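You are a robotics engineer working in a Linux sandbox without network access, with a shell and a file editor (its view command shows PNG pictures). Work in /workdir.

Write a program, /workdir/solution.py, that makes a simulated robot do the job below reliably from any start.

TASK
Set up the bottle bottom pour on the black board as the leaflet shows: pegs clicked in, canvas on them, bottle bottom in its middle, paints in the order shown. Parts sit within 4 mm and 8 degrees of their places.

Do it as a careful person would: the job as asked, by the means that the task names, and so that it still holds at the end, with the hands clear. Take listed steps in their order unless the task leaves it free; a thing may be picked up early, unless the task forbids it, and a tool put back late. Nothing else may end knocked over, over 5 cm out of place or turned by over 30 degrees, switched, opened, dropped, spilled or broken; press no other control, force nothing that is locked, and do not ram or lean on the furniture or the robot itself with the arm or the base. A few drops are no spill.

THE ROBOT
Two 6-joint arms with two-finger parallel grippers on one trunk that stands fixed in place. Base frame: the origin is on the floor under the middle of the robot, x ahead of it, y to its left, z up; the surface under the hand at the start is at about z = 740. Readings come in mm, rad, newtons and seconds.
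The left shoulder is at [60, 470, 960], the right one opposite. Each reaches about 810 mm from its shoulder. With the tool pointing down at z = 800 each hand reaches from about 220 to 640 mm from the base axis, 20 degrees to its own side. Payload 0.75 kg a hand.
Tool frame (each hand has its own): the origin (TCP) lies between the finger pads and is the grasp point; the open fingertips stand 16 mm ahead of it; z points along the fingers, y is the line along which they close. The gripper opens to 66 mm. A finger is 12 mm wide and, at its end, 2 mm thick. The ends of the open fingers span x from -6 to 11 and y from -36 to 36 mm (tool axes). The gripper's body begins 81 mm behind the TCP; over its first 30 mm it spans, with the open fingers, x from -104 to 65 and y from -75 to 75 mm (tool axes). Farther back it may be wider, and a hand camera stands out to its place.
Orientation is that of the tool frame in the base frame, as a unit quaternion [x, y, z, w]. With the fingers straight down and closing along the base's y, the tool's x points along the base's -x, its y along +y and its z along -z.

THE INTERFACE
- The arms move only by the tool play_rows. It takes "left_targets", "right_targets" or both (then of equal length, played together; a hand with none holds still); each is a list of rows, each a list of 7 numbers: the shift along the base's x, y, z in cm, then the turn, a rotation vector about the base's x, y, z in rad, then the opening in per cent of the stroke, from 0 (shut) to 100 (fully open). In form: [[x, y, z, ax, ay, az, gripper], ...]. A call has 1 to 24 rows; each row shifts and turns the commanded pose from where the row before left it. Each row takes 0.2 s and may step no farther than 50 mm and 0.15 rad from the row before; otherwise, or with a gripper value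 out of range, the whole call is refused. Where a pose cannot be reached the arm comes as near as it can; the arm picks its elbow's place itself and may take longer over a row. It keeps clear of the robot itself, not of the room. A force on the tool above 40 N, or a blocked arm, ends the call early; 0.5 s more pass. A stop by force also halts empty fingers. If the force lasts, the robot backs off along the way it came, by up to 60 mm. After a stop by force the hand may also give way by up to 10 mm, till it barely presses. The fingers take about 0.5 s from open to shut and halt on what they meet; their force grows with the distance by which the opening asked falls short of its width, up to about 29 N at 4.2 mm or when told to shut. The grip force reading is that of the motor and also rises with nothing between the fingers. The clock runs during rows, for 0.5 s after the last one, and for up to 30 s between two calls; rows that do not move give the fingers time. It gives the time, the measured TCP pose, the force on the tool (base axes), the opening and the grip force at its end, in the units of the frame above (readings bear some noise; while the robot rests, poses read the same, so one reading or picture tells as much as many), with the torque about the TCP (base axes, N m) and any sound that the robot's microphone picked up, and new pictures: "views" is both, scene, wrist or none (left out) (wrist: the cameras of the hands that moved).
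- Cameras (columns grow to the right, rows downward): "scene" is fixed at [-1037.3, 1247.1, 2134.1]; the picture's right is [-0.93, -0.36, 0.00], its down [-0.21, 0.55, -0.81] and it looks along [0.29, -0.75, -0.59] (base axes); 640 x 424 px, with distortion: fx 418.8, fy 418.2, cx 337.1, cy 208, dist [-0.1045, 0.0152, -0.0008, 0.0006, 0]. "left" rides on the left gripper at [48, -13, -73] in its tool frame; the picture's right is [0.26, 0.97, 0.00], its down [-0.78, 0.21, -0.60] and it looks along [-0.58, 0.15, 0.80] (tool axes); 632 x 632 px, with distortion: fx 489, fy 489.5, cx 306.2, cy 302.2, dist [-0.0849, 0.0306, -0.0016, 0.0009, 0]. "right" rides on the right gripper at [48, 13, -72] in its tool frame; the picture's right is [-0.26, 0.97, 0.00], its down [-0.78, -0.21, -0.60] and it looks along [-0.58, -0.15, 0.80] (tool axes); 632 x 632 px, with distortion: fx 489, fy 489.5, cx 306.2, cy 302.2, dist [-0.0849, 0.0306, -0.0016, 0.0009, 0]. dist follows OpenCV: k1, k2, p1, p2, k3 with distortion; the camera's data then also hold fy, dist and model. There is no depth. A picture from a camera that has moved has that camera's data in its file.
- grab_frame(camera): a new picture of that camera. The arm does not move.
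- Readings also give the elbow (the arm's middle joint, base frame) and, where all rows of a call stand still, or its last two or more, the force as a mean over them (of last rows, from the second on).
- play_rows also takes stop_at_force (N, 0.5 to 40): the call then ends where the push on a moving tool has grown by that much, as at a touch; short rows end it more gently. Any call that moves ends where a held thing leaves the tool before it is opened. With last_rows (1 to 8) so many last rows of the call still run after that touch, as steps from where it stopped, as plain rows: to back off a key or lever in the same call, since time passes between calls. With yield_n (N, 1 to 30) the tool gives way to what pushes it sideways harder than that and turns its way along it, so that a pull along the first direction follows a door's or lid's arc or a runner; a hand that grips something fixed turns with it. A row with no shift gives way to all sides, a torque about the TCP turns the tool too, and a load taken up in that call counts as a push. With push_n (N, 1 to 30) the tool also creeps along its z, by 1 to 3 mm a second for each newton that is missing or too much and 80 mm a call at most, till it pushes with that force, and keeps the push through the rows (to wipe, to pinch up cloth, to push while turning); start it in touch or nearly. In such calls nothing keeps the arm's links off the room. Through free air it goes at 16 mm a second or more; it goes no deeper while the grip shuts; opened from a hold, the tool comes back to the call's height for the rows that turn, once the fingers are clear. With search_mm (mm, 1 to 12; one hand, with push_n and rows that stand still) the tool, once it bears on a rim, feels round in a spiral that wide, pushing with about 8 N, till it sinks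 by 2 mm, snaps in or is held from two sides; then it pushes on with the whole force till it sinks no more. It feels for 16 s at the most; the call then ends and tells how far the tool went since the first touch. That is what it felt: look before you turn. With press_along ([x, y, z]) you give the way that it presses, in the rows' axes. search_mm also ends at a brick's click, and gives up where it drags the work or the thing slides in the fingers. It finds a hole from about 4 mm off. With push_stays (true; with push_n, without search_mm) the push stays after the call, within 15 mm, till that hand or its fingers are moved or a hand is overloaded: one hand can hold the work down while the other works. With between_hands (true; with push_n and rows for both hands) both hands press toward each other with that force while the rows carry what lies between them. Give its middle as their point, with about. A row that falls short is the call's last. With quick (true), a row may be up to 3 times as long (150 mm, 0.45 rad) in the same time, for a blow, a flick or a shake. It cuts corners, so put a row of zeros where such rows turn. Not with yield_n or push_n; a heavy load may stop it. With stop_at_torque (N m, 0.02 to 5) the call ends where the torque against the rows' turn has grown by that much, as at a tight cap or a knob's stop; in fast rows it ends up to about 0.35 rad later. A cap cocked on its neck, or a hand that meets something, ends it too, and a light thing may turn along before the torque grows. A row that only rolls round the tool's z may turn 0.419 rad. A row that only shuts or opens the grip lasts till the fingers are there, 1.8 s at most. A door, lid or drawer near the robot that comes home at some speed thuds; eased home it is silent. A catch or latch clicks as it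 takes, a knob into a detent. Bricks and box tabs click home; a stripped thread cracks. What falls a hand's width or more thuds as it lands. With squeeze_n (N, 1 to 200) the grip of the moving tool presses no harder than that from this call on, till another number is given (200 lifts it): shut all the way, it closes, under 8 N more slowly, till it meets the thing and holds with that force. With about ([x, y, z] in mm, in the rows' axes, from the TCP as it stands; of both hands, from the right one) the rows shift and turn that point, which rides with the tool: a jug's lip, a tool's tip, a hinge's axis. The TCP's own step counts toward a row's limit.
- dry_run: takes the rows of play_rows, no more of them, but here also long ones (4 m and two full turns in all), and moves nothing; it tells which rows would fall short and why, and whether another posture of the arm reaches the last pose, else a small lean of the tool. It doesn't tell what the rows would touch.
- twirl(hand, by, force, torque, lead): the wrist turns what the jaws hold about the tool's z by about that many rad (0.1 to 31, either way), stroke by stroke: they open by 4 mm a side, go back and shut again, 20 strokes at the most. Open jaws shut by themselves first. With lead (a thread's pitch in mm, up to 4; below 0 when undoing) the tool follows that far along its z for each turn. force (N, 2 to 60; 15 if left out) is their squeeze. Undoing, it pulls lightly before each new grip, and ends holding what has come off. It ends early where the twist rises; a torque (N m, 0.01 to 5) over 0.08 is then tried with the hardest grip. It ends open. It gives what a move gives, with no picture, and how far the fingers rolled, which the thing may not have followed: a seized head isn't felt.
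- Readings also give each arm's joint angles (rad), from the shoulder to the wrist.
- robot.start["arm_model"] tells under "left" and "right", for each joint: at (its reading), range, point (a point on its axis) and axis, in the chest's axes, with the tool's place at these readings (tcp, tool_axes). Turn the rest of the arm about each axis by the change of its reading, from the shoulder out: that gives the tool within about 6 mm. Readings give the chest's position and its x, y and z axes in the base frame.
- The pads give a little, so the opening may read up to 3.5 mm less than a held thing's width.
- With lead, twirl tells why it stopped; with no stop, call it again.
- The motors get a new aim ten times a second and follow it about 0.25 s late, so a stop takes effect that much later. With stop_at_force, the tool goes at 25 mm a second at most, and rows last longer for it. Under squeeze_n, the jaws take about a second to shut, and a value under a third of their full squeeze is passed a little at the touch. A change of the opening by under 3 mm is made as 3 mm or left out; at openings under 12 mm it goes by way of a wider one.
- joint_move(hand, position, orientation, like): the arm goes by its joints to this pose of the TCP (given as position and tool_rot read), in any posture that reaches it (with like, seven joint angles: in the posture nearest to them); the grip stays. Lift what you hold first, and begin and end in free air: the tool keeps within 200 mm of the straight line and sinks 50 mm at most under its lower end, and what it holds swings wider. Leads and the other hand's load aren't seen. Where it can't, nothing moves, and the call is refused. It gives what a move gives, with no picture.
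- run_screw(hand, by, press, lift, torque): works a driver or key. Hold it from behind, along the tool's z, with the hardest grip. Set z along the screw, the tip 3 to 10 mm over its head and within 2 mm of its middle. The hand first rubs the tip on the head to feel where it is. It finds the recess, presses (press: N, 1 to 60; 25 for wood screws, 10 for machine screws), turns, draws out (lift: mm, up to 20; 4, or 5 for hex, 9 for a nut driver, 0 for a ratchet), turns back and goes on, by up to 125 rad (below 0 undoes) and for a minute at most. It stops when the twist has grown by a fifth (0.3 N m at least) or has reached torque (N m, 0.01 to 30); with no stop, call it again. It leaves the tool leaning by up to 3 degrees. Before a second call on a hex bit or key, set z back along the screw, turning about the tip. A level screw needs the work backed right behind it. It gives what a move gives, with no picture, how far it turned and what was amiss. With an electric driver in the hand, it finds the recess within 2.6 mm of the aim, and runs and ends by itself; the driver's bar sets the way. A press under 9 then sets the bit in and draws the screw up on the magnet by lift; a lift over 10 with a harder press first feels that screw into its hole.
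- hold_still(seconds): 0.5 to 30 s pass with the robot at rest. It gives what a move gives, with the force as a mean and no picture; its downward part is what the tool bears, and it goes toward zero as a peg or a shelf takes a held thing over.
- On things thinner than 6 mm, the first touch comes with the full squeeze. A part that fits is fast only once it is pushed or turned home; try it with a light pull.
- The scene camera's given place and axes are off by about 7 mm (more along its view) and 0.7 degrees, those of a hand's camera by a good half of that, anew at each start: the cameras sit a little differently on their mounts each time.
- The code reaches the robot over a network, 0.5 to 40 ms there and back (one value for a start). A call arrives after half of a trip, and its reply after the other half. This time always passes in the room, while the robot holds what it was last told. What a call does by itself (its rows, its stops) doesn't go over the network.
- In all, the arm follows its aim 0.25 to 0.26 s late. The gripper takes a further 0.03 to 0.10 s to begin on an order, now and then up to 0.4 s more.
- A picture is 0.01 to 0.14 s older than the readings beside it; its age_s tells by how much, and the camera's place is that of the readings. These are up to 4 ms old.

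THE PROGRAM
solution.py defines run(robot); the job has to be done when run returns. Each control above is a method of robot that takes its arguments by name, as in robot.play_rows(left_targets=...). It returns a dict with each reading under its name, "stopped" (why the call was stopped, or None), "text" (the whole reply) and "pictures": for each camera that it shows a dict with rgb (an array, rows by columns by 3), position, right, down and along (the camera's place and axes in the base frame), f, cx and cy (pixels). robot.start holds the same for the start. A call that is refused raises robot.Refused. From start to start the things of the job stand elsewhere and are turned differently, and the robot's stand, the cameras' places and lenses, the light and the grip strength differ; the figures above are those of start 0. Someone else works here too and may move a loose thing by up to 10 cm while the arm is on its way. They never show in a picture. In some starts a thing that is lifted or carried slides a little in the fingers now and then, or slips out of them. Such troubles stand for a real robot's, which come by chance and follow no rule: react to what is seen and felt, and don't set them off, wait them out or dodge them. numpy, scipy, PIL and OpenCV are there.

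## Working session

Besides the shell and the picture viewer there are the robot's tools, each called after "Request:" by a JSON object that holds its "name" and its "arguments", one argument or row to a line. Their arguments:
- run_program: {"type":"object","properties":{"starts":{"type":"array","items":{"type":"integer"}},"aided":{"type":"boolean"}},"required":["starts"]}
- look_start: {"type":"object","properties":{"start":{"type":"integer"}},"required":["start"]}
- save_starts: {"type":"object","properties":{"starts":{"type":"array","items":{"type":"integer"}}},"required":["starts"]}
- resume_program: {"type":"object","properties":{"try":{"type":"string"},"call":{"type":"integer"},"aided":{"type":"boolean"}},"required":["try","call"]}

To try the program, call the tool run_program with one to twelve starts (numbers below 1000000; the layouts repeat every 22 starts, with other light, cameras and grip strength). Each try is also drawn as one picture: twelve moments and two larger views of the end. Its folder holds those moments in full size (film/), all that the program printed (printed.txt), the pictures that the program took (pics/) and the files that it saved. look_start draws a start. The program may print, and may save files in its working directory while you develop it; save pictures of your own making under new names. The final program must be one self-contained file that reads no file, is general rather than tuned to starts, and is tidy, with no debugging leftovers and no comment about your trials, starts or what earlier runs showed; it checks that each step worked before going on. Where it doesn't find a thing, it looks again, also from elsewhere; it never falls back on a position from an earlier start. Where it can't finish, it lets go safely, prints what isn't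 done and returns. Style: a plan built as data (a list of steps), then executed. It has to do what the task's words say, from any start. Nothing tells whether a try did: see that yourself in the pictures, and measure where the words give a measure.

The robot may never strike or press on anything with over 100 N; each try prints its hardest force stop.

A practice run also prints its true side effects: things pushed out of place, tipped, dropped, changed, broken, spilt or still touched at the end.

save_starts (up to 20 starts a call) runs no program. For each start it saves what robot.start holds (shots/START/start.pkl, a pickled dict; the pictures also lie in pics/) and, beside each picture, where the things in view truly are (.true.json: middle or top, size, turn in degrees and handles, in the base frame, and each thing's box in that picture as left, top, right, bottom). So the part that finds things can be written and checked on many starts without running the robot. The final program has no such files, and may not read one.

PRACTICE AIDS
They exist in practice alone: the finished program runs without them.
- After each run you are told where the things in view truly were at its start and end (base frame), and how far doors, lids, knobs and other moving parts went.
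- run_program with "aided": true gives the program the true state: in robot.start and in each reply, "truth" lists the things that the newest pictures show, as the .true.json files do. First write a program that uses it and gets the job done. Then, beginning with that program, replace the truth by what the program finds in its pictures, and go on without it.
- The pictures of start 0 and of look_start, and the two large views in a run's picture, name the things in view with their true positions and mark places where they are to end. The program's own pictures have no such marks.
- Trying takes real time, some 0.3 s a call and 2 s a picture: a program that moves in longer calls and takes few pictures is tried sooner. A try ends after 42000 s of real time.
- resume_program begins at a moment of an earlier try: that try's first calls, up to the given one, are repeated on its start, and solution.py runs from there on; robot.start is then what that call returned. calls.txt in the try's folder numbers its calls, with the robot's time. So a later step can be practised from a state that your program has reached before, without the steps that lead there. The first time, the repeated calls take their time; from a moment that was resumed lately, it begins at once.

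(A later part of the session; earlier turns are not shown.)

```bash
cd /workdir && ls && wc -l p/*.py && cat t16.out; ps aux | grep python | head
```

```text
__pycache__
bad.pkl
bfit.py
build.sh
cal.py
cal2.py
calchk.py
calx.py
calx2.py
chk.py
d
dev.py
ed.py
fing.py
fing2.py
lib.py
mont.py
old
p
p_bak1
pics
recal.py
res.sh
runs
shots
show.py
solution.py
start0
t1.py
t10.py
t11.py
t12.py
t13.py
t14.py
t15.py
t16.out
t16.py
t17.py
t18.py
t2.py
t3.py
t4.py
t5.py
t6.py
t7.py
t8.py
t9.py
tab.py
tab2.py
tc.py
v
world.py
  129 p/10_geometry.py
  103 p/20_body.py
  235 p/30_view.py
   51 p/40_board.py
  263 p/42_shapes.py
  285 p/50_arm.py
   57 p/60_calibrate.py
  422 p/70_parts.py
  183 p/80_lookout.py
  338 p/85_worker.py
   40 p/90_run.py
 2106 total
653 20
50 peg 4 [580. 397. 760.] 101
51 peg 4 [488. 258. 758.] 90
51 peg 4 [519. 269. 758.] 90
51 yellow paint [ 785. -284.  761.] 83
52 peg 1 [499. 335. 759.] 91
54 peg 3 [572. 336. 758.] 91
55 peg 4 [462. 283. 758.] 90
58 peg 2 [416. 310. 759.] 89
58 peg 4 [548. 313. 759.] 86
59 peg 4 [477. 204. 759.] 90
60 peg 3 [453. 190. 759.] 90
61 peg 4 [558. 158. 759.] 89
62 peg 3 [677. 255. 758.] 91
63 peg 1 [452. 123. 759.] 89
64 peg 4 [721. 153. 750.] 84
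65 peg 4 [420. 230. 759.] 89
68 peg 2 [408. 298. 758.] 90
68 peg 4 [540. 226. 758.] 88
70 peg 2 [426. 306. 758.] 89
70 peg 2 [435. 268. 758.] 89
agent    10165  0.0  0.0   4320  2664 ?        S    07:52   0:00 grep python
```

```bash
cd /workdir && cat p/85_worker.py
```

```text
# ------------------------------------------------------------------------------ handling

@dataclass
class Step:
    """A part, its place in the frame of the board and the way in which it is seated there."""
    part: Part
    place: np.ndarray
    seat: callable
    slack: float = 0.0


class Worker(Lookout):
    """Takes parts, carries them and sets them down, and checks each of these by sight."""

    def __init__(self, robot):
        super().__init__(robot)
        self.carried = self.held = self.grip = self.way_out = self.attempt = None
        self.setbacks = 0

    # Taking and letting go.

    def withdraw(self):
        """Takes the hand back the way by which it came among the things."""
        if self.way_out:
            (arm, pose, opening), self.way_out = self.way_out, None
            if not self.held:
                arm.grip(opening)
            arm.glide(pose, 6)

    def take(self, part, hold):
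        """Picks a part up, making sure at each stage that it still is where it was."""
        arm, grips, self.attempt = hold.arm, hold.grips, hold
        self.go(arm, hold.hover)
        arm.grip(grips.opening)
        self.way_out = arm, arm.tool, grips.opening
        self.confirm(part, [arm.photograph()], hold.pose)
        for distance, tolerance in ((20, 2.0), (0, 1.3)):
            correction = part.pose @ inverse(hold.pose)
            arm.approach(shift(*hold.way * distance) @ correction @ hold.tool, tolerance)
            self.confirm(part, [arm.photograph()], part.pose)
        grip = inverse(hold.pose) @ hold.tool
        grip = grip @ shift(*carry(inverse(part.pose @ grip), arm.tool[:3, 3]) * [1, 0, 1])
        arm.grip(0, part.squeeze)
        part.lose(part.pose)
        if not -5 < arm.gap - grips.width < 4 + 8 * (part is self.scene.canvas):
            raise Trouble(f'the fingers missed the {part.name}')
        self.keep(arm, part, grips, part.hanging(grip))
        self.way_out, self.setbacks = (arm, correction @ arm.tool_at(hold.lifted), grips.opening), 0
        self.withdraw()

    def keep(self, arm, part, grips, grip):
        self.carried, self.held, self.grip = part, (arm, part.keeping(grips, grip)), grip
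        balls = part.shape.balls()
        arm.load = np.c_[carry(inverse(grip), balls[:, :3]), balls[:, 3]]

    def let_go(self):
        arm, grips = self.held
        self.carried.lose(arm.tool @ inverse(self.grip))
        self.held, arm.load = None, np.zeros((0, 4))
        arm.grip(grips.opening)

    def release(self, part, hold):
        """Opens the fingers, withdraws the hand and looks at where the part has come to rest."""
        arm, board = hold.arm, self.scene.board
        self.let_go()
        self.way_out, self.attempt = (arm, shift(*hold.way * HOVER) @ arm.tool, arm.opening), None
        self.withdraw()
        part.pose, self.board_state = hold.pose, 'known'
        try:
            views = self.look_around(hold.pose[:3, 3], 200 + part.shape.radius, 2)
        finally:
            part.lose(hold.pose)
        self.track_board(views, [part.shape.block(hold.pose)])
        self.confirm(part, views, self.scene.board @ inverse(board) @ hold.pose)

    # Carrying.

    def inspect_grip(self, part):
        """Looks at how the part lies in the hand. Returns the view."""
        arm, grips = self.held
        if arm.gap < grips.width - 8:
            self.let_go()
            raise Trouble(f'the {part.name} has slipped from the fingers')
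        view = arm.photograph()
        pivot, close = shift(PAD_X, 0, FINGERTIP - 6), [view.from_tool()]
        poses = pivot @ turn(1, rad([0, -15, 15, -30, 30, -50, 50])) @ inverse(pivot) @ inverse(self.grip)
        steady = part.fit(close, poses[0], [0.6, 0.5, 0.6, 0.02, 0.015, 0.02], (2, 1.2, 1))
        slid = best_fit(part.fit(close, pose, [4, 0.7, 4, 0.03, 0.25, 0.03], (7, 5, 3, 2, 1, 1))
                        for pose in poses)
        swing = norm(difference(slid.pose, steady.pose)[3:])
        fit = slid if slid.score > steady.score + 0.1 + swing / 10 else steady
        if fit.share > 0.5 and fit.hits > 12:
            self.keep(arm, part, grips, inverse(part.spun_like(fit.pose, poses[0])))
        return view

    def realign(self, part, hold):
        """Looks at the part in the hand and at the board, and corrects a hold for what has shifted."""
        board, grip = self.scene.board, self.grip
        view = self.inspect_grip(part)
        self.track_board([view], [part.shape.block(view.tool @ inverse(self.grip))])
        pose = self.scene.board @ inverse(board) @ hold.pose
        tool = pose @ self.grip @ inverse(hold.pose @ grip) @ hold.tool
        change = difference(tool, hold.tool)
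        if norm(change[:3]) > 5 or norm(change[3:]) > 0.1:
            raise Trouble(f'the {part.name} has slid in the fingers')
        hold.pose, hold.tool = pose, tool

    def bring(self, part, goal, pose):
        """Carries the part in the hand over a pose, or wherever is best on the way to its goal.

        Returns the hold that sets it down there.
        """
        self.inspect_grip(part)
        arm, grips = self.held
        holds = {} if pose is None else holds_with(self.scene, arm, part, pose, grips, True)
        hold = next(iter(holds.values()), None)
        if hold is None or hold.cost > 5:
            _, hold = plan_move(self.scene, self.arms, part, goal, self.held, regrip=self.setbacks > 2)
        self.attempt = hold
        self.go(arm, hold.lifted)
        self.way_out = arm, arm.tool, grips.opening
        self.realign(part, hold)
        return hold

    # The ways to seat a part.

    def set_down(self, part, hold):
        hold.arm.approach(shift(z=18) @ hold.tool, 2.0)
        self.realign(part, hold)
        hold.arm.approach(shift(z=-0.7) @ hold.tool, 1.3)

    def set_aside(self, part, hold):
        """On open ground a part is down as soon as it bears on it."""
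        if hold.arm.creep(shift(z=18) @ hold.tool):
            self.realign(part, hold)
            hold.arm.creep(shift(z=-1) @ hold.tool)

    def plug_in(self, part, hold):
        """Feels for the hole with the pin of a peg, then clicks it in."""
        arm = hold.arm
        arm.sounds = ''
        for offset in [0 * Z, 0 * Z, *circle(1.5, 5), *circle(3, 8)]:
            arm.approach(shift(*offset + 15 * Z) @ hold.tool, 2.0)
            self.realign(part, hold)
            arm.approach(shift(*offset + 13.5 * Z) @ hold.tool, 1.3)
            arm.glide(shift(*offset + 5 * Z) @ hold.tool, 3)
            reached = difference(arm.tool, hold.tool)[:3]
            part.clicked = reached[2] < 9.2 and arm.click(shift(*reached[:2]) @ hold.tool)
            if part.clicked or difference(arm.tool, hold.tool)[2] < 8.3:
                return
        raise Trouble(f'the {part.name} does not find its hole')

    def press_home(self, part, goal):
        """Presses with the shut fingers on a peg that stands in its hole but has not clicked."""
        holds = [hold for arm in self.arms
                 for hold in holds_with(self.scene, arm, part, goal, part.thumb, True).values()]
        if not holds:
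            raise Stuck(f'no hand can press the {part.name}')
        hold = min(holds, key=lambda hold: hold.cost)
        arm = hold.arm
        self.go(arm, hold.hover)
        arm.grip(0, part.squeeze)
        self.way_out = arm, arm.tool, 0
        arm.approach(shift(z=8) @ hold.tool, 1.3)
        arm.sounds = ''
        part.clicked = arm.click(hold.tool) or part.pressed
        part.pressed = True
        part.lose(goal)

    def lay_down(self, part, hold):
        """Sets the hanging edge of the canvas on the far pegs, lowers the edge that is held with a
        light grip, and slides the canvas until it is seen to lie in its place.
        """
        arm = hold.arm
        pitch = math.asin(-hold.tool[2, 2])
        hinge = hold.pose @ shift(69.5, 0, CANVAS.bottom)
        tilted = hinge @ turn(1, pitch) @ inverse(hinge) @ hold.pose @ self.grip
        arm.approach(shift(z=10) @ tilted, 2.0)
        arm.approach(tilted, 2.0)
        arm.grip(0, 5)
        level = shift(z=3.5) @ hold.tool
        arm.approach(level, 2.0)
        for _ in range(5):
            fit = part.fit([arm.photograph()], hold.pose, [8, 8, 0.5, 0.02, 0.02, 0.1],
                           (12, 8, 5, 3, 2, 1.2, 1.2))
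            error = difference(fit.pose, hold.pose)
            if fit.share < 0.6 or norm(error[:2]) < 1.2 and abs(error[5]) < rad(3):
                break
            level = on_level(hold.pose, 0) @ inverse(on_level(fit.pose, 0)) @ make_pose(
                level[:3, :3], [*arm.tool[:2, 3], level[2, 3]])
            arm.approach(level, 2.0)

    # Making room.

    def push_canvas(self, side, distance):
        """Slides the canvas along the x axis of one of its poses, with the tips of the open fingers."""
        canvas, options = self.scene.canvas, []
        tools = side @ shift(-CANVAS.radius - 15) @ pointing(0, *grid(rad([15, 30, 45]), (0, math.pi))
                                                             ) @ shift(z=-FINGERTIP)
        ways = np.array([HOVER * Z, 0 * Z, side[:3, 0] * (distance + 11)])
        blocks = self.scene.grounds() + self.scene.things(canvas)
        for arm, tool, bend in itertools.product(self.arms, tools, (1, -1)):
            path = shift(*ways.T) @ tool
            q = arm.solve(path, bend)
            if np.isfinite(q).all() and arm.room(q, blocks, hand_balls(STROKE)).min() > 3:
                options.append((awkwardness(q).max(), arm, q, path))
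        if not options:
            raise Stuck('no hand can push the canvas')
        _, arm, q, (hover, behind, beyond) = min(options, key=lambda option: option[0])
        self.go(arm, q[0])
        arm.grip(STROKE)
        self.way_out = arm, hover, STROKE
        arm.approach(behind, 2.0)
        canvas.lose(shift(distance * side[0, 0], distance * side[1, 0]) @ side)
        arm.creep(beyond)
        self.way_out = arm, shift(*HOVER * Z - 10 * side[:3, 0]) @ arm.tool, STROKE
        self.withdraw()
        self.locate(canvas)

    def uncover(self, point):
        """Slides the canvas along its stand, away from a point near which a part may lie under it."""
        stand, pose = self.scene.stand[:3, 3], self.scene.canvas.pose
        if pose is not None and norm((pose[:3, 3] - stand)[:2]) < 30 and norm(point - stand) < 200:
            sides = pose @ turn(2, rad([0, 90, 180, 270]))
            side = sides[np.argmin(sides[:, :3, 0] @ (point - stand))]
            self.push_canvas(side, 55 - (pose[:3, 3] - stand) @ side[:3, 0])

    def clear_canvas(self):
        """Takes the bottle bottom off the canvas, if it stands there."""
        scene = self.scene
        if scene.dome.pose is not None and CANVAS.block(scene.canvas.pose).distance(scene.dome.pose[:3, 3]) < 20:
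            for pose, _ in stopovers(scene, scene.dome, self.arms):
                if norm(pose[:3, 3] - scene.canvas.pose[:3, 3]) > 180:
                    return self.work_on(Step(scene.dome, inverse(scene.board) @ pose, Worker.set_aside, 40))

    # Following the plan.

    def goal(self, step):
        """The place of a part. On the canvas it is halfway to where the canvas has its middle."""
        goal, canvas = self.scene.board @ step.place, self.scene.canvas.pose
        if step.part is self.scene.dome and canvas is not None and norm((canvas - goal)[:2, 3]) < 5:
            goal[:2, 3] += (canvas - goal)[:2, 3] / 2
        return goal

    def in_place(self, step):
        return step.part.pose is not None and step.part.seated(self.goal(step), step.slack)

    def advance(self, step):
        """Moves a part to its goal, or to a stop on the way there."""
        part, goal, pose = step.part, self.goal(step), None
        if not self.held:
            if part in self.scene.pegs and part.in_hole(goal):
                return self.press_home(part, goal)
            if part is self.scene.canvas:
                self.clear_canvas()
            source, target = plan_move(self.scene, self.arms, part, goal)
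            self.take(part, source)
            pose = target.pose
        hold = self.bring(part, goal, pose)
        arrived = norm(hold.pose[:3, 3] - goal[:3, 3]) < 6
        (step.seat if arrived else Worker.set_aside)(self, part, hold)
        self.release(part, hold)

    def work_on(self, step):
        """Works on a step until it is done, or has been tried too often."""
        part, stuck = step.part, 0
        for _ in range(16):
            try:
                self.withdraw()
                if self.board_state == 'lost':
                    self.locate_board()
                if part.pose is None and not self.held:
                    if stuck and part in self.scene.pegs:
                        self.uncover(part.whereabouts)
                    self.locate(part)
                if self.in_place(step):
                    return
                self.advance(step)
            except Trouble as trouble:
                report(trouble)
                if self.attempt:
                    self.attempt.arm.failures.append(self.attempt.tool)
                self.setbacks, self.attempt = self.setbacks + 1, None
                if isinstance(trouble, Stuck):
                    stuck += 1
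                    self.start_afresh(part)
                if stuck > 3:
                    break
        raise Trouble(f'the {part.name} cannot be set in place')

    def start_afresh(self, part):
        """Puts down what the hand holds, on open ground if it can, and forgets where the part lies."""
        if self.held:
            arm, grips = self.held
            spots = self.scene.free_spots(part) if part.attitudes else np.zeros((0, 3))
            steps = (spots - carry(arm.tool, arm.load[:, :3]).mean(0)) * [1, 1, 0]
            above = arm.easiest(arm.solve(shift(*steps.T) @ arm.tool, np.sign(arm.q[4])), self.blocks(), 5)
            with contextlib.suppress(Trouble):
                if above is not None:
                    self.go(arm, above)
                self.way_out = arm, arm.tool, grips.opening
                arm.creep(shift(z=TABLE - carry(arm.tool, arm.load[:, :3])[:, 2].min()) @ arm.tool)
            self.let_go()
        elif part.pose is not None:
            part.lose(part.pose)

    def review(self, plan):
        """Looks at the finished board; a part that is not seen in its place counts as lost."""
        views = self.look_around(self.scene.board[:3, 3], 360, 4)
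        self.track_board(views)
        for step in plan:
            if step.part not in self.scene.pegs:
                self.confirm(step.part, views, step.part.pose)

    def execute(self, plan):
        """Takes the steps in their order, and takes up again any that has come undone."""
        for _ in range(4):
            for step in plan:
                self.work_on(step)
                step.slack = 1.2
            try:
                self.review(plan)
            except Trouble as trouble:
                report(trouble)
            if self.board_state != 'lost' and all(map(self.in_place, plan)):
                return

    def retire(self):
        """Lets go of anything still held and takes both hands clear."""
        with contextlib.suppress(Trouble):
            if self.held:
                self.start_afresh(self.carried)
            self.withdraw()
        for arm in self.arms:
            with contextlib.suppress(Trouble):
                self.park(arm)
```

```bash
cd /workdir && cat p/10_geometry.py p/20_body.py p/50_arm.py
```

```text
"""Sets up the bottle bottom pour: pegs, canvas, bottle bottom and paints on the black board.

The arms first calibrate themselves on the markings of the board. Every part is then found by
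fitting its outline to pictures of the hand cameras, brought to its place and looked at again.
Lengths are in mm, angles in rad; a pose is a 4 x 4 matrix in the calibrated base frame.
"""
import contextlib
import copy
import itertools
import math
from dataclasses import dataclass, field

import cv2
import numpy as np
from scipy.optimize import least_squares
from scipy.spatial import ConvexHull
from scipy.spatial.transform import Rotation


class Trouble(Exception):
    """Something did not go as planned; the step looks again and has another go."""


class Stuck(Trouble):
    """A part cannot be seen or got at, as things lie."""


# ------------------------------------------------------------------------------ geometry

X, Y, Z = np.eye(3)
rad = np.radians


def turn(axis, angle):
    """Pose turned about axis 0, 1 or 2. An array of angles gives an array of poses."""
    angle = np.asarray(angle, float)
    i, j = (axis + 1) % 3, (axis + 2) % 3
    pose = np.zeros(angle.shape + (4, 4))
    pose[..., axis, axis] = pose[..., 3, 3] = 1
    pose[..., i, i] = pose[..., j, j] = np.cos(angle)
    pose[..., j, i] = np.sin(angle)
    pose[..., i, j] = -np.sin(angle)
    return pose


def shift(x=0.0, y=0.0, z=0.0):
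    """Pose shifted by x, y, z. Arrays give an array of poses."""
    offset = np.stack(np.broadcast_arrays(x, y, z), -1)
    pose = np.zeros(offset.shape[:-1] + (4, 4)) + np.eye(4)
    pose[..., :3, 3] = offset
    return pose


def make_pose(rotation, position):
    pose = shift(*position)
    pose[:3, :3] = rotation
    return pose


def twist(vector):
    """Pose from a shift and a rotation vector."""
    return make_pose(Rotation.from_rotvec(vector[3:]).as_matrix(), vector[:3])


def difference(a, b):
    """Shift and rotation vector, in base axes, that take pose b to pose a."""
    rotation = Rotation.from_matrix(a[:3, :3] @ b[:3, :3].T)
    return np.r_[a[:3, 3] - b[:3, 3], rotation.as_rotvec()]


def displaced(pose, step):
    """The pose shifted and turned about its own origin, in base axes."""
    return make_pose(twist(step)[:3, :3] @ pose[:3, :3], pose[:3, 3] + step[:3])


def inverse(pose):
    return np.linalg.inv(pose)


def carry(pose, points):
    """Points given in the frame of a pose (or of many poses), in the frame outside it."""
    return np.asarray(points, float) @ np.swapaxes(pose[..., :3, :3], -1, -2) + (
        pose[..., None, :3, 3] if pose.ndim > 2 else pose[:3, 3])


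def norm(vector):
    return np.linalg.norm(vector, axis=-1)


def unit(vector):
    return vector / np.maximum(norm(vector), 1e-9)[..., None]


def wrap(angle, period=2 * math.pi):
    return (angle + period / 2) % period - period / 2


def heading(vector):
    return math.atan2(vector[1], vector[0])


def lean(pose):
    """Angle between the z axis of a pose and the vertical."""
    return math.acos(np.clip(pose[2, 2], -1, 1))


def on_level(pose, z):
    """The pose, set upright at a height."""
    return shift(*pose[:2, 3], z) @ turn(2, heading(pose[:, 0]))


def grid(*axes):
    """All combinations of the values on the axes, as one flat array per axis."""
    return [axis.ravel() for axis in np.meshgrid(*axes, indexing='ij')]


def circle(radius, count, z=0.0):
    angles = np.arange(count) * 2 * math.pi / count
    return np.stack([radius * np.cos(angles), radius * np.sin(angles), np.full(count, z)], 1)


DOWNWARD = turn(1, math.pi)


def pointing(azimuth, tilt, roll=0.0):
    """Orientation with z down, tilted toward an azimuth and then rolled about z."""
    return turn(2, azimuth) @ turn(1, -np.asarray(tilt)) @ DOWNWARD @ turn(2, roll)


# ------------------------------------------------------------------------------ the robot's body

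SHOULDERS = {'left': (60, 470, 960), 'right': (60, -470, 960)}
SIDES = {'left': 1, 'right': -1}
JOINT_SLOTS = [0, 1, 3, 4, 5, 6]
JOINT_SIGNS = {'left': np.array([-1, 1, 1, -1, 1, -1]), 'right': np.ones(6)}
JOINT_RANGES = np.array([[-3.054, -1.815, 0.035, -3.054, -1.832, -3.054],
                         [3.054, 1.221, 3.106, 3.054, 2.199, 3.054]])
JOINT_AXES = [2, 1, 1, 2, 1, 2]
ELBOW_OFFSET, LINK, HAND = 60.0, 300.0, 199.7
STROKE = 66.0
FINGERTIP = 16.0


def joint_frames(q):
    """Frames of the six joints and of the tool, seen from the shoulder."""
    links = [shift(), shift(ELBOW_OFFSET, 0, LINK), shift(z=LINK), shift(), shift(), shift(z=HAND)]
    frames, pose = [], np.eye(4)
    for j, (axis, link) in enumerate(zip(JOINT_AXES, links)):
        pose = pose @ turn(axis, q[..., j])
        frames.append(pose)
        pose = pose @ link
    return frames + [pose]


def jacobian(q):
    """How the tool shifts and turns with each joint."""
    *frames, tool = joint_frames(q)
    axes = np.stack([frame[..., :3, axis] for frame, axis in zip(frames, JOINT_AXES)], -2)
    levers = np.stack([(tool - frame)[..., :3, 3] for frame in frames], -2)
    return np.swapaxes(np.concatenate([np.cross(axes, levers), axes], -1), -1, -2)


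def joint_angles(tool, bend):
    """Angles for tool poses seen from the shoulder, with the wrist bent to side +1 or -1."""
    wrist = tool[..., :3, 3] - HAND * tool[..., :3, 2]
    upper, kink = math.hypot(ELBOW_OFFSET, LINK), math.atan2(ELBOW_OFFSET, LINK)
    cosine = (norm(wrist) ** 2 - upper ** 2 - LINK ** 2) / (2 * upper * LINK)
    elbow = np.arccos(np.where(abs(cosine) < 1, cosine, np.nan))
    waist = np.arctan2(wrist[..., 1], wrist[..., 0])
    shoulder = (np.arctan2(norm(wrist[..., :2]), wrist[..., 2]) - kink
                - np.arctan2(LINK * np.sin(elbow), upper + LINK * np.cos(elbow)))
    m = np.swapaxes(turn(2, waist) @ turn(1, shoulder + elbow + kink), -1, -2) @ tool
    return np.stack([waist, shoulder, elbow + kink,
                     np.arctan2(bend * m[..., 1, 2], bend * m[..., 0, 2]),
                     bend * np.arccos(np.clip(m[..., 2, 2], -1, 1)),
                     np.arctan2(bend * m[..., 2, 1], -bend * m[..., 2, 0])], -1)


# Sections of a finger: z, least and greatest x, and y of its two faces beyond half the gap.
FINGER = np.array([[16, -2, 8, 0, 2.5], [8, -5, 10, 0.7, 6], [0, -7.5, 11.5, 1.5, 9],
                   [-10, -11, 13.5, 2.5, 13.5], [-20, -14.5, 15.5, 3, 17.5],
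                   [-30, -18, 17.5, 4, 22], [-40, -21, 20, 5, 26], [-54, -25, 25, 5, 32],
                   [-70, -22, 22, 4, 33]])
# The rest of the hand as balls: x, y, z and radius.
PALM = np.array([(x, y, -91, 16) for x in (-9, 9) for y in range(-63, 64, 18)]
                + [(x, y, z, 16) for x, z in ((-94, -106), (-102, -123), (-76, -132), (-66, -116))
                   for y in (-12, 12)]
                + [(55, y, -82, 13) for y in (-13, 13)]
                + [(34, 0, -92, 14), (-45, 0, -125, 22), (0, 0, -125, 38), (0, 0, -160, 48),
                   (0, 0, -200, 42)], float)


def finger_corners(gap, side):
    return np.array([(x, side * (gap / 2 + y), z) for z, x0, x1, y0, y1 in FINGER
                     for x in (x0, (x0 + x1) / 2, x1) for y in (y0, y1)])


def hand_balls(gap):
    """The hand at a finger gap as balls; far from the tips they are given a little extra room."""
    corners = np.vstack([finger_corners(gap, 1), finger_corners(gap, -1)])
    return np.vstack([np.c_[corners, np.clip((8 - corners[:, 2]) / 20, 0, 3)], PALM])


@dataclass
class Block:
    """An obstacle: a box, or a cylinder about z, centred on a pose."""
    pose: np.ndarray
    half: tuple
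    round: bool = False

    def distance(self, points):
        local = abs((points - self.pose[:3, 3]) @ self.pose[:3, :3])
        if self.round:
            outside = [np.hypot(local[..., 0], local[..., 1]) - self.half[0]]
        else:
            outside = [local[..., 0] - self.half[0], local[..., 1] - self.half[1]]
        outside = np.array(outside + [local[..., 2] - self.half[2]])
        return np.sqrt((np.maximum(outside, 0) ** 2).sum(0)) + np.minimum(outside.max(0), 0)


def clearance(points, radii, blocks):
    """Least distance from each set of balls (sets by balls by 3) to the blocks."""
    least = np.full(len(points), 200.0)
    middles = points.mean(1)
    spreads = (norm(points - middles[:, None]) + radii).max(1)
    for block in blocks:
        near = block.distance(middles) - spreads < least
        if near.any():
            least[near] = np.minimum(least[near], (block.distance(points[near]) - radii).min(1))
    return least


# ------------------------------------------------------------------------------ an arm

# Expected size of the errors of an arm: joint offsets, pose of its foot, pose of its camera.
ARM_ERRORS = np.array([0.012] * 3 + [0.04] * 3 + [6] * 3 + [0.005] * 3 + [4] * 3 + [0.005] * 3)
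WORKING_RANGES = JOINT_RANGES + [[0.07, 0.07, 0.45, 0.07, 0.07, 0.07],
                                 [-0.07, -0.005, -0.07, -0.07, -0.07, -0.07]]
JOINT_COST = np.array([1.0, 1.0, 1.0, 0.5, 0.5, 0.3])
# Joints stick and slip, so smaller corrections than these are not tried.
FINEST_STEP = np.array([0.0009, 0.001, 0.0014, 0.005, 0.003, 0.012])
STIFFNESS = np.array([650, 220, 550, 100, 200, 50])  # N m for each rad
MOST_TRIM = np.array([0.002, 0.005, 0.003, 0.003, 0.003, 0.003])


def friction_lag(q):
    """How far the joints come to rest from their aim: after a falling and after a rising move."""
    reach = norm(joint_frames(q)[3][:2, 3]) / 1000
    return np.array([[0.002, 0.093 * reach + 0.003, 0.011, 0.002, 0.006, 0.002],
                     [-0.002, 0.025 * reach - 0.006, -0.001, -0.002, -0.002, -0.002]])


def usable(q, slack=0.0):
    """Whether joint readings keep off the end stops and off a stretched elbow."""
    return ((q > WORKING_RANGES[0] - slack) & (q < WORKING_RANGES[1] + slack)).all(-1)


class Arm:
    """One arm: its calibrated model, its latest readings and the ways to move it."""

    def __init__(self, robot, hand):
        self.robot, self.hand = robot, hand
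        self.foot = shift(*SHOULDERS[hand])
        self.errors = np.zeros(len(ARM_ERRORS))
        self.load, self.sounds, self.failures = np.zeros((0, 4)), '', []
        self.note(robot.start)
        self.opening = min(self.gap, STROKE)
        self.aim = self.q.copy()
        self.trim = np.zeros((2, 6))

    # The model.

    @property
    def mount(self):
        return displaced(nominal_mount(self.hand), self.errors[12:])

    @property
    def tool(self):
        return self.tool_at(self.q)

    def slip(self, q):
        """How far the true joint angles lie from these readings."""
        shove, swivel = self.errors[6:9], self.errors[9:12]
        tip = joint_frames(q)[-1][..., :3, 3]
        weights = np.array([0.001] * 3 + [0.5] * 3)
        error = np.concatenate([shove + np.cross(swivel, tip), swivel + 0 * tip], -1) * weights
        slopes = jacobian(q) * weights[:, None]
        across = np.swapaxes(slopes, -1, -2)
        return self.errors[:6] + np.linalg.solve(across @ slopes + 1e-4 * np.eye(6),
                                                 across @ error[..., None])[..., 0]

    def tool_at(self, q):
        """Where the tool truly is at these joint readings."""
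        return self.read_pose(q + self.slip(q))

    def read_pose(self, q):
        """Where the robot takes the tool to be at these joint readings."""
        return self.foot @ joint_frames(q)[-1]

    def solve(self, tools, bend):
        """Joint readings for true tool poses; NaN where these lie out of reach."""
        true = joint_angles(inverse(self.foot) @ tools, bend)
        q = true - self.errors[:6]
        unsure = np.array(usable(q, 0.07))
        q[~unsure] = np.nan
        for _ in range(7):
            before, q[unsure] = q[unsure], true[unsure] - self.slip(q[unsure])
            unsure[unsure] = abs(q[unsure] - before).max(-1) > 0.002
        return np.where((usable(q) & ~unsure)[..., None], q, np.nan)

    def azimuth_of(self, point):
        return heading(np.asarray(point)[:2] - self.foot[:2, 3])

    def discouragement(self, tools):
        """For each tool pose, how often the arm has failed at one much like it."""
        return sum((norm((tools - failed)[:, :3, 3]) < 15)
                   * np.exp(-4 * ((tools - failed)[:, :3, :3] ** 2).sum((1, 2)))
                   for failed in self.failures)

    def room(self, q, blocks, balls=None):
        """Clearance of the hand, its load and the forearm at each row of joint readings."""
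        balls = np.vstack([hand_balls(self.opening), self.load]) if balls is None else balls
        frames = joint_frames(np.atleast_2d(q + self.slip(np.asarray(q))))
        forearm = carry(self.foot @ frames[2], np.outer([120, 180, 240], Z))
        points = np.concatenate([carry(self.foot @ frames[-1], balls[:, :3]), forearm], 1)
        return clearance(points, np.r_[balls[:, 3], 40, 40, 40], blocks)

    # Readings.

    def note(self, reply):
        """Takes in a reply. The finer pose reading sharpens the joint readings."""
        name = self.hand + '_'
        q = np.array(reply[name + 'joint angles'])[JOINT_SLOTS] * JOINT_SIGNS[self.hand]
        pose = make_pose(Rotation.from_quat(reply[name + 'tool_rot']).as_matrix(),
                         reply[name + 'position'])
        noise = np.array([0.1] * 3 + [0.001] * 3)
        slopes = jacobian(q) / noise[:, None]
        self.q = q + np.linalg.solve(slopes.T @ slopes + np.eye(6) / 0.001 ** 2,
                                     slopes.T @ (difference(pose, self.read_pose(q)) / noise))
        self.gap = reply[name + 'finger_gap']
        self.sounds += str(reply.get('heard', ''))
        self.reply = reply
        return reply

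    def photograph(self):
        picture = self.robot.grab_frame(camera=self.hand)['pictures'][self.hand]
        return View(picture, self.tool, self.mount, self.gap)

    # Moves.

    def lag(self, q, rising):
        falling_lag, rising_lag = friction_lag(q) + self.trim
        return np.where(rising, rising_lag, falling_lag)

    def aim_joints(self, aim):
        """Gives the joints a new aim; by rows if the robot finds no way of its own."""
        pose, like = self.read_pose(aim), np.zeros(7)
        like[JOINT_SLOTS] = aim * JOINT_SIGNS[self.hand]
        try:
            self.note(self.robot.joint_move(
                hand=self.hand, position=pose[:3, 3].tolist(), like=like.tolist(),
                orientation=Rotation.from_matrix(pose[:3, :3]).as_quat().tolist()))
            stopped, self.aim = self.reply['stopped'], aim
        except self.robot.Refused:
            count = int(abs(aim - self.aim) @ [0.8, 0.8, 0.6, 0.35, 0.35, 0.35] / 0.045) + 1
            stopped = self.play(np.linspace(self.aim, aim, count + 1)[1:])
        if stopped or abs(self.q - aim).max() > 0.2:
            self.aim = self.q.copy()
            raise (Stuck if 'limit' in str(stopped) else Trouble)(f'the {self.hand} arm did not arrive')

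    def swing(self, q):
        """Goes by the joints to these readings, through free air."""
        self.aim_joints(q - self.lag(q, q > self.q))

    def relax(self):
        """Aims the joints at where they are, so that the hand presses on nothing."""
        self.aim_joints(self.q - (friction_lag(self.q) + self.trim).mean(0))

    def play(self, aims, rest=1, **options):
        """Plays rows through these joint aims, then rests for some rows."""
        poses = self.read_pose(np.vstack([self.aim, *aims]))
        steps = [difference(b, a) * [0.1, 0.1, 0.1, 1, 1, 1] for a, b in zip(poses, poses[1:])]
        rows = [[*map(float, step), float(100 * self.opening / STROKE)]
                for step in steps + [np.zeros(6)] * rest]
        self.aim = np.vstack([self.aim, *aims])[-1]
        for first in range(0, len(rows), 24):
            try:
                reply = self.note(self.robot.play_rows(
                    **{self.hand + '_targets': rows[first:first + 24]}, **options))
            except self.robot.Refused as refusal:
                reply = {'stopped': str(refusal)}
            if reply['stopped'] or 'out of reach' in reply['text']:
                self.aim = self.q.copy()
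                return reply['stopped'] or 'out of reach'
        return None

    def grip(self, opening, squeeze=None):
        self.opening = float(np.clip(opening, 0, STROKE))
        self.play([], rest=3, **({'squeeze_n': squeeze} if squeeze else {}))

    def glide(self, goal, pace=12.0, **options):
        """Moves the tool straight to a true pose, pace mm a row, allowing for joint friction."""
        start = self.tool
        step = difference(goal, start)
        count = math.ceil(max(norm(step[:3]) / pace, norm(step[3:]) / 0.08, 1))
        tools = np.array([displaced(start, step * (k + 1) / count) for k in range(count)])
        path = self.solve(tools, np.sign(self.q[4] + self.errors[4]))
        if np.isnan(path).any() or abs(np.diff(np.vstack([self.q, path]), axis=0)).max() > 0.6:
            raise Trouble(f'the {self.hand} arm has no straight way')
        aims, held, way = [self.aim], self.q, np.zeros(6)
        for q in path:
            moving = abs(q - held) > FINEST_STEP
            turning = moving & (np.sign(q - held) != way)
            way = np.where(moving, np.sign(q - held), way)
            if len(aims) == 1:
                aims.append(np.where(turning, held - self.lag(held, way > 0), self.aim))
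            held = np.where(moving, q, held)
            aims.append(np.where(moving, q - self.lag(q, way > 0), aims[-1]))
        stopped = self.play(aims[1:], **options)
        if not stopped:
            self.trim += 0.2 * (self.q - held) * [way < 0, way > 0]
            self.trim = np.clip(self.trim, -MOST_TRIM, MOST_TRIM)
        return stopped

    def press(self, goal, force):
        """Aims the tool at a pose and, through the give of its joints, pushes straight down there."""
        q = self.solve(goal, np.sign(self.q[4] + self.errors[4]))
        if np.isnan(q).any():
            raise Trouble(f'the {self.hand} arm has no straight way')
        torques = -force * jacobian(q)[2] / 1000
        aim = q - self.lag(q, torques > 0) + torques / STIFFNESS
        return self.play(np.linspace(self.aim, aim, 4 + int(force / 4))[1:], rest=2)

    def click(self, goal):
        """Presses harder and harder at a pose until something snaps. Tells whether it did."""
        for force in (8, 15, 22, 29):
            if 'snap' in self.sounds or self.press(goal, force):
                break
        self.relax()
        return 'snap' in self.sounds

    def settle(self, goal, tolerance=1.0, tries=5):
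        """Corrects the tool's pose in free air until the readings agree with the goal."""
        for _ in range(tries):
            error = difference(goal, self.tool)
            if norm(error[:3]) < tolerance and norm(error[3:]) < 0.025 * tolerance:
                break
            self.glide(goal)

    def creep(self, goal):
        """Goes toward a pose a bit at a time. Tells whether it got there or was held back."""
        start = self.tool
        step = difference(goal, start)
        count = math.ceil(norm(step[:3]) / 9)
        for k in range(count):
            pose = displaced(start, step * (k + 1) / count)
            stopped = self.glide(pose, 4.5)
            behind = difference(pose, self.tool)[:3]
            if stopped or behind @ unit(step[:3]) > 5.5 or norm(behind) > 10:
                self.relax()
                return False
        return True

    def approach(self, goal, tolerance):
        if not self.creep(goal):
            raise Trouble(f'something is in the way of the {self.hand} hand')
        self.settle(goal, tolerance)

    def route(self, goal, blocks):
        """Joint waypoints from here to the goal that keep clear of the blocks, or None."""
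        def free(a, b, margin):
            count = int(max(abs(b - a) * JOINT_COST) / 0.03) + 2
            return self.room(np.linspace(a, b, count), blocks).min() > margin

        def raised(q, height):
            return q - np.array([0, 1, 0, 0, 0, 0]) * height

        room = self.room([self.q, goal], blocks).min()
        margin = min(25, 0.7 * room - 0.5, room - 0.5)
        middle = (self.q + goal) / 2
        ways = [[]] + [[raised(middle, h)] for h in (0.15, 0.3)]
        ways += [[raised(self.q, h), raised(goal, h)] for h in (0.12, 0.25, 0.4, 0.6)]
        detours = np.random.default_rng(0).normal(size=(60, 6)) * [0.3, 0.3, 0.3, 0.5, 0.5, 0.5]
        ways += [[raised(self.q, 0.1), raised(middle, 0.3) + d, raised(goal, 0.1)] for d in detours]
        for way in ways:
            stops = np.array([self.q, *way, goal])
            if usable(stops[1:-1]).all() and all(free(a, b, margin) for a, b in zip(stops, stops[1:])):
                return stops
        return None

    def travel(self, goal, blocks):
        stops = self.route(goal, blocks)
        if stops is None:
            raise Trouble(f'the {self.hand} arm has no free way')
        for a, b in zip(stops, stops[1:]):
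            count = int(max(abs(b - a) * JOINT_COST) / 0.55) + 1
            for q in np.linspace(a, b, count + 1)[1:]:
                self.swing(q)
        self.play([], rest=2)

    def viewpoints(self, target, distances, azimuths, tilts):
        """Joint readings from which the camera looks at a target in the given directions."""
        distance, azimuth, tilt, roll = grid(distances, azimuths, tilts, rad(range(0, 360, 20)))
        cameras = shift(*target) @ pointing(azimuth, tilt, roll) @ shift(z=-distance)
        return np.vstack([self.solve(cameras @ inverse(self.mount), bend) for bend in (1, -1)])

    def easiest(self, options, blocks, margin=25):
        """Of many joint readings, the nearest that leave enough room, or None."""
        options = options[np.isfinite(options[:, 0])]
        cost = abs(options - self.q) @ JOINT_COST
        for batch in np.array_split(options[np.argsort(cost)], len(options) // 100 + 1):
            clear = self.room(batch, blocks) > margin if len(batch) else []
            if np.any(clear):
                return batch[np.argmax(clear)]
        return None
```

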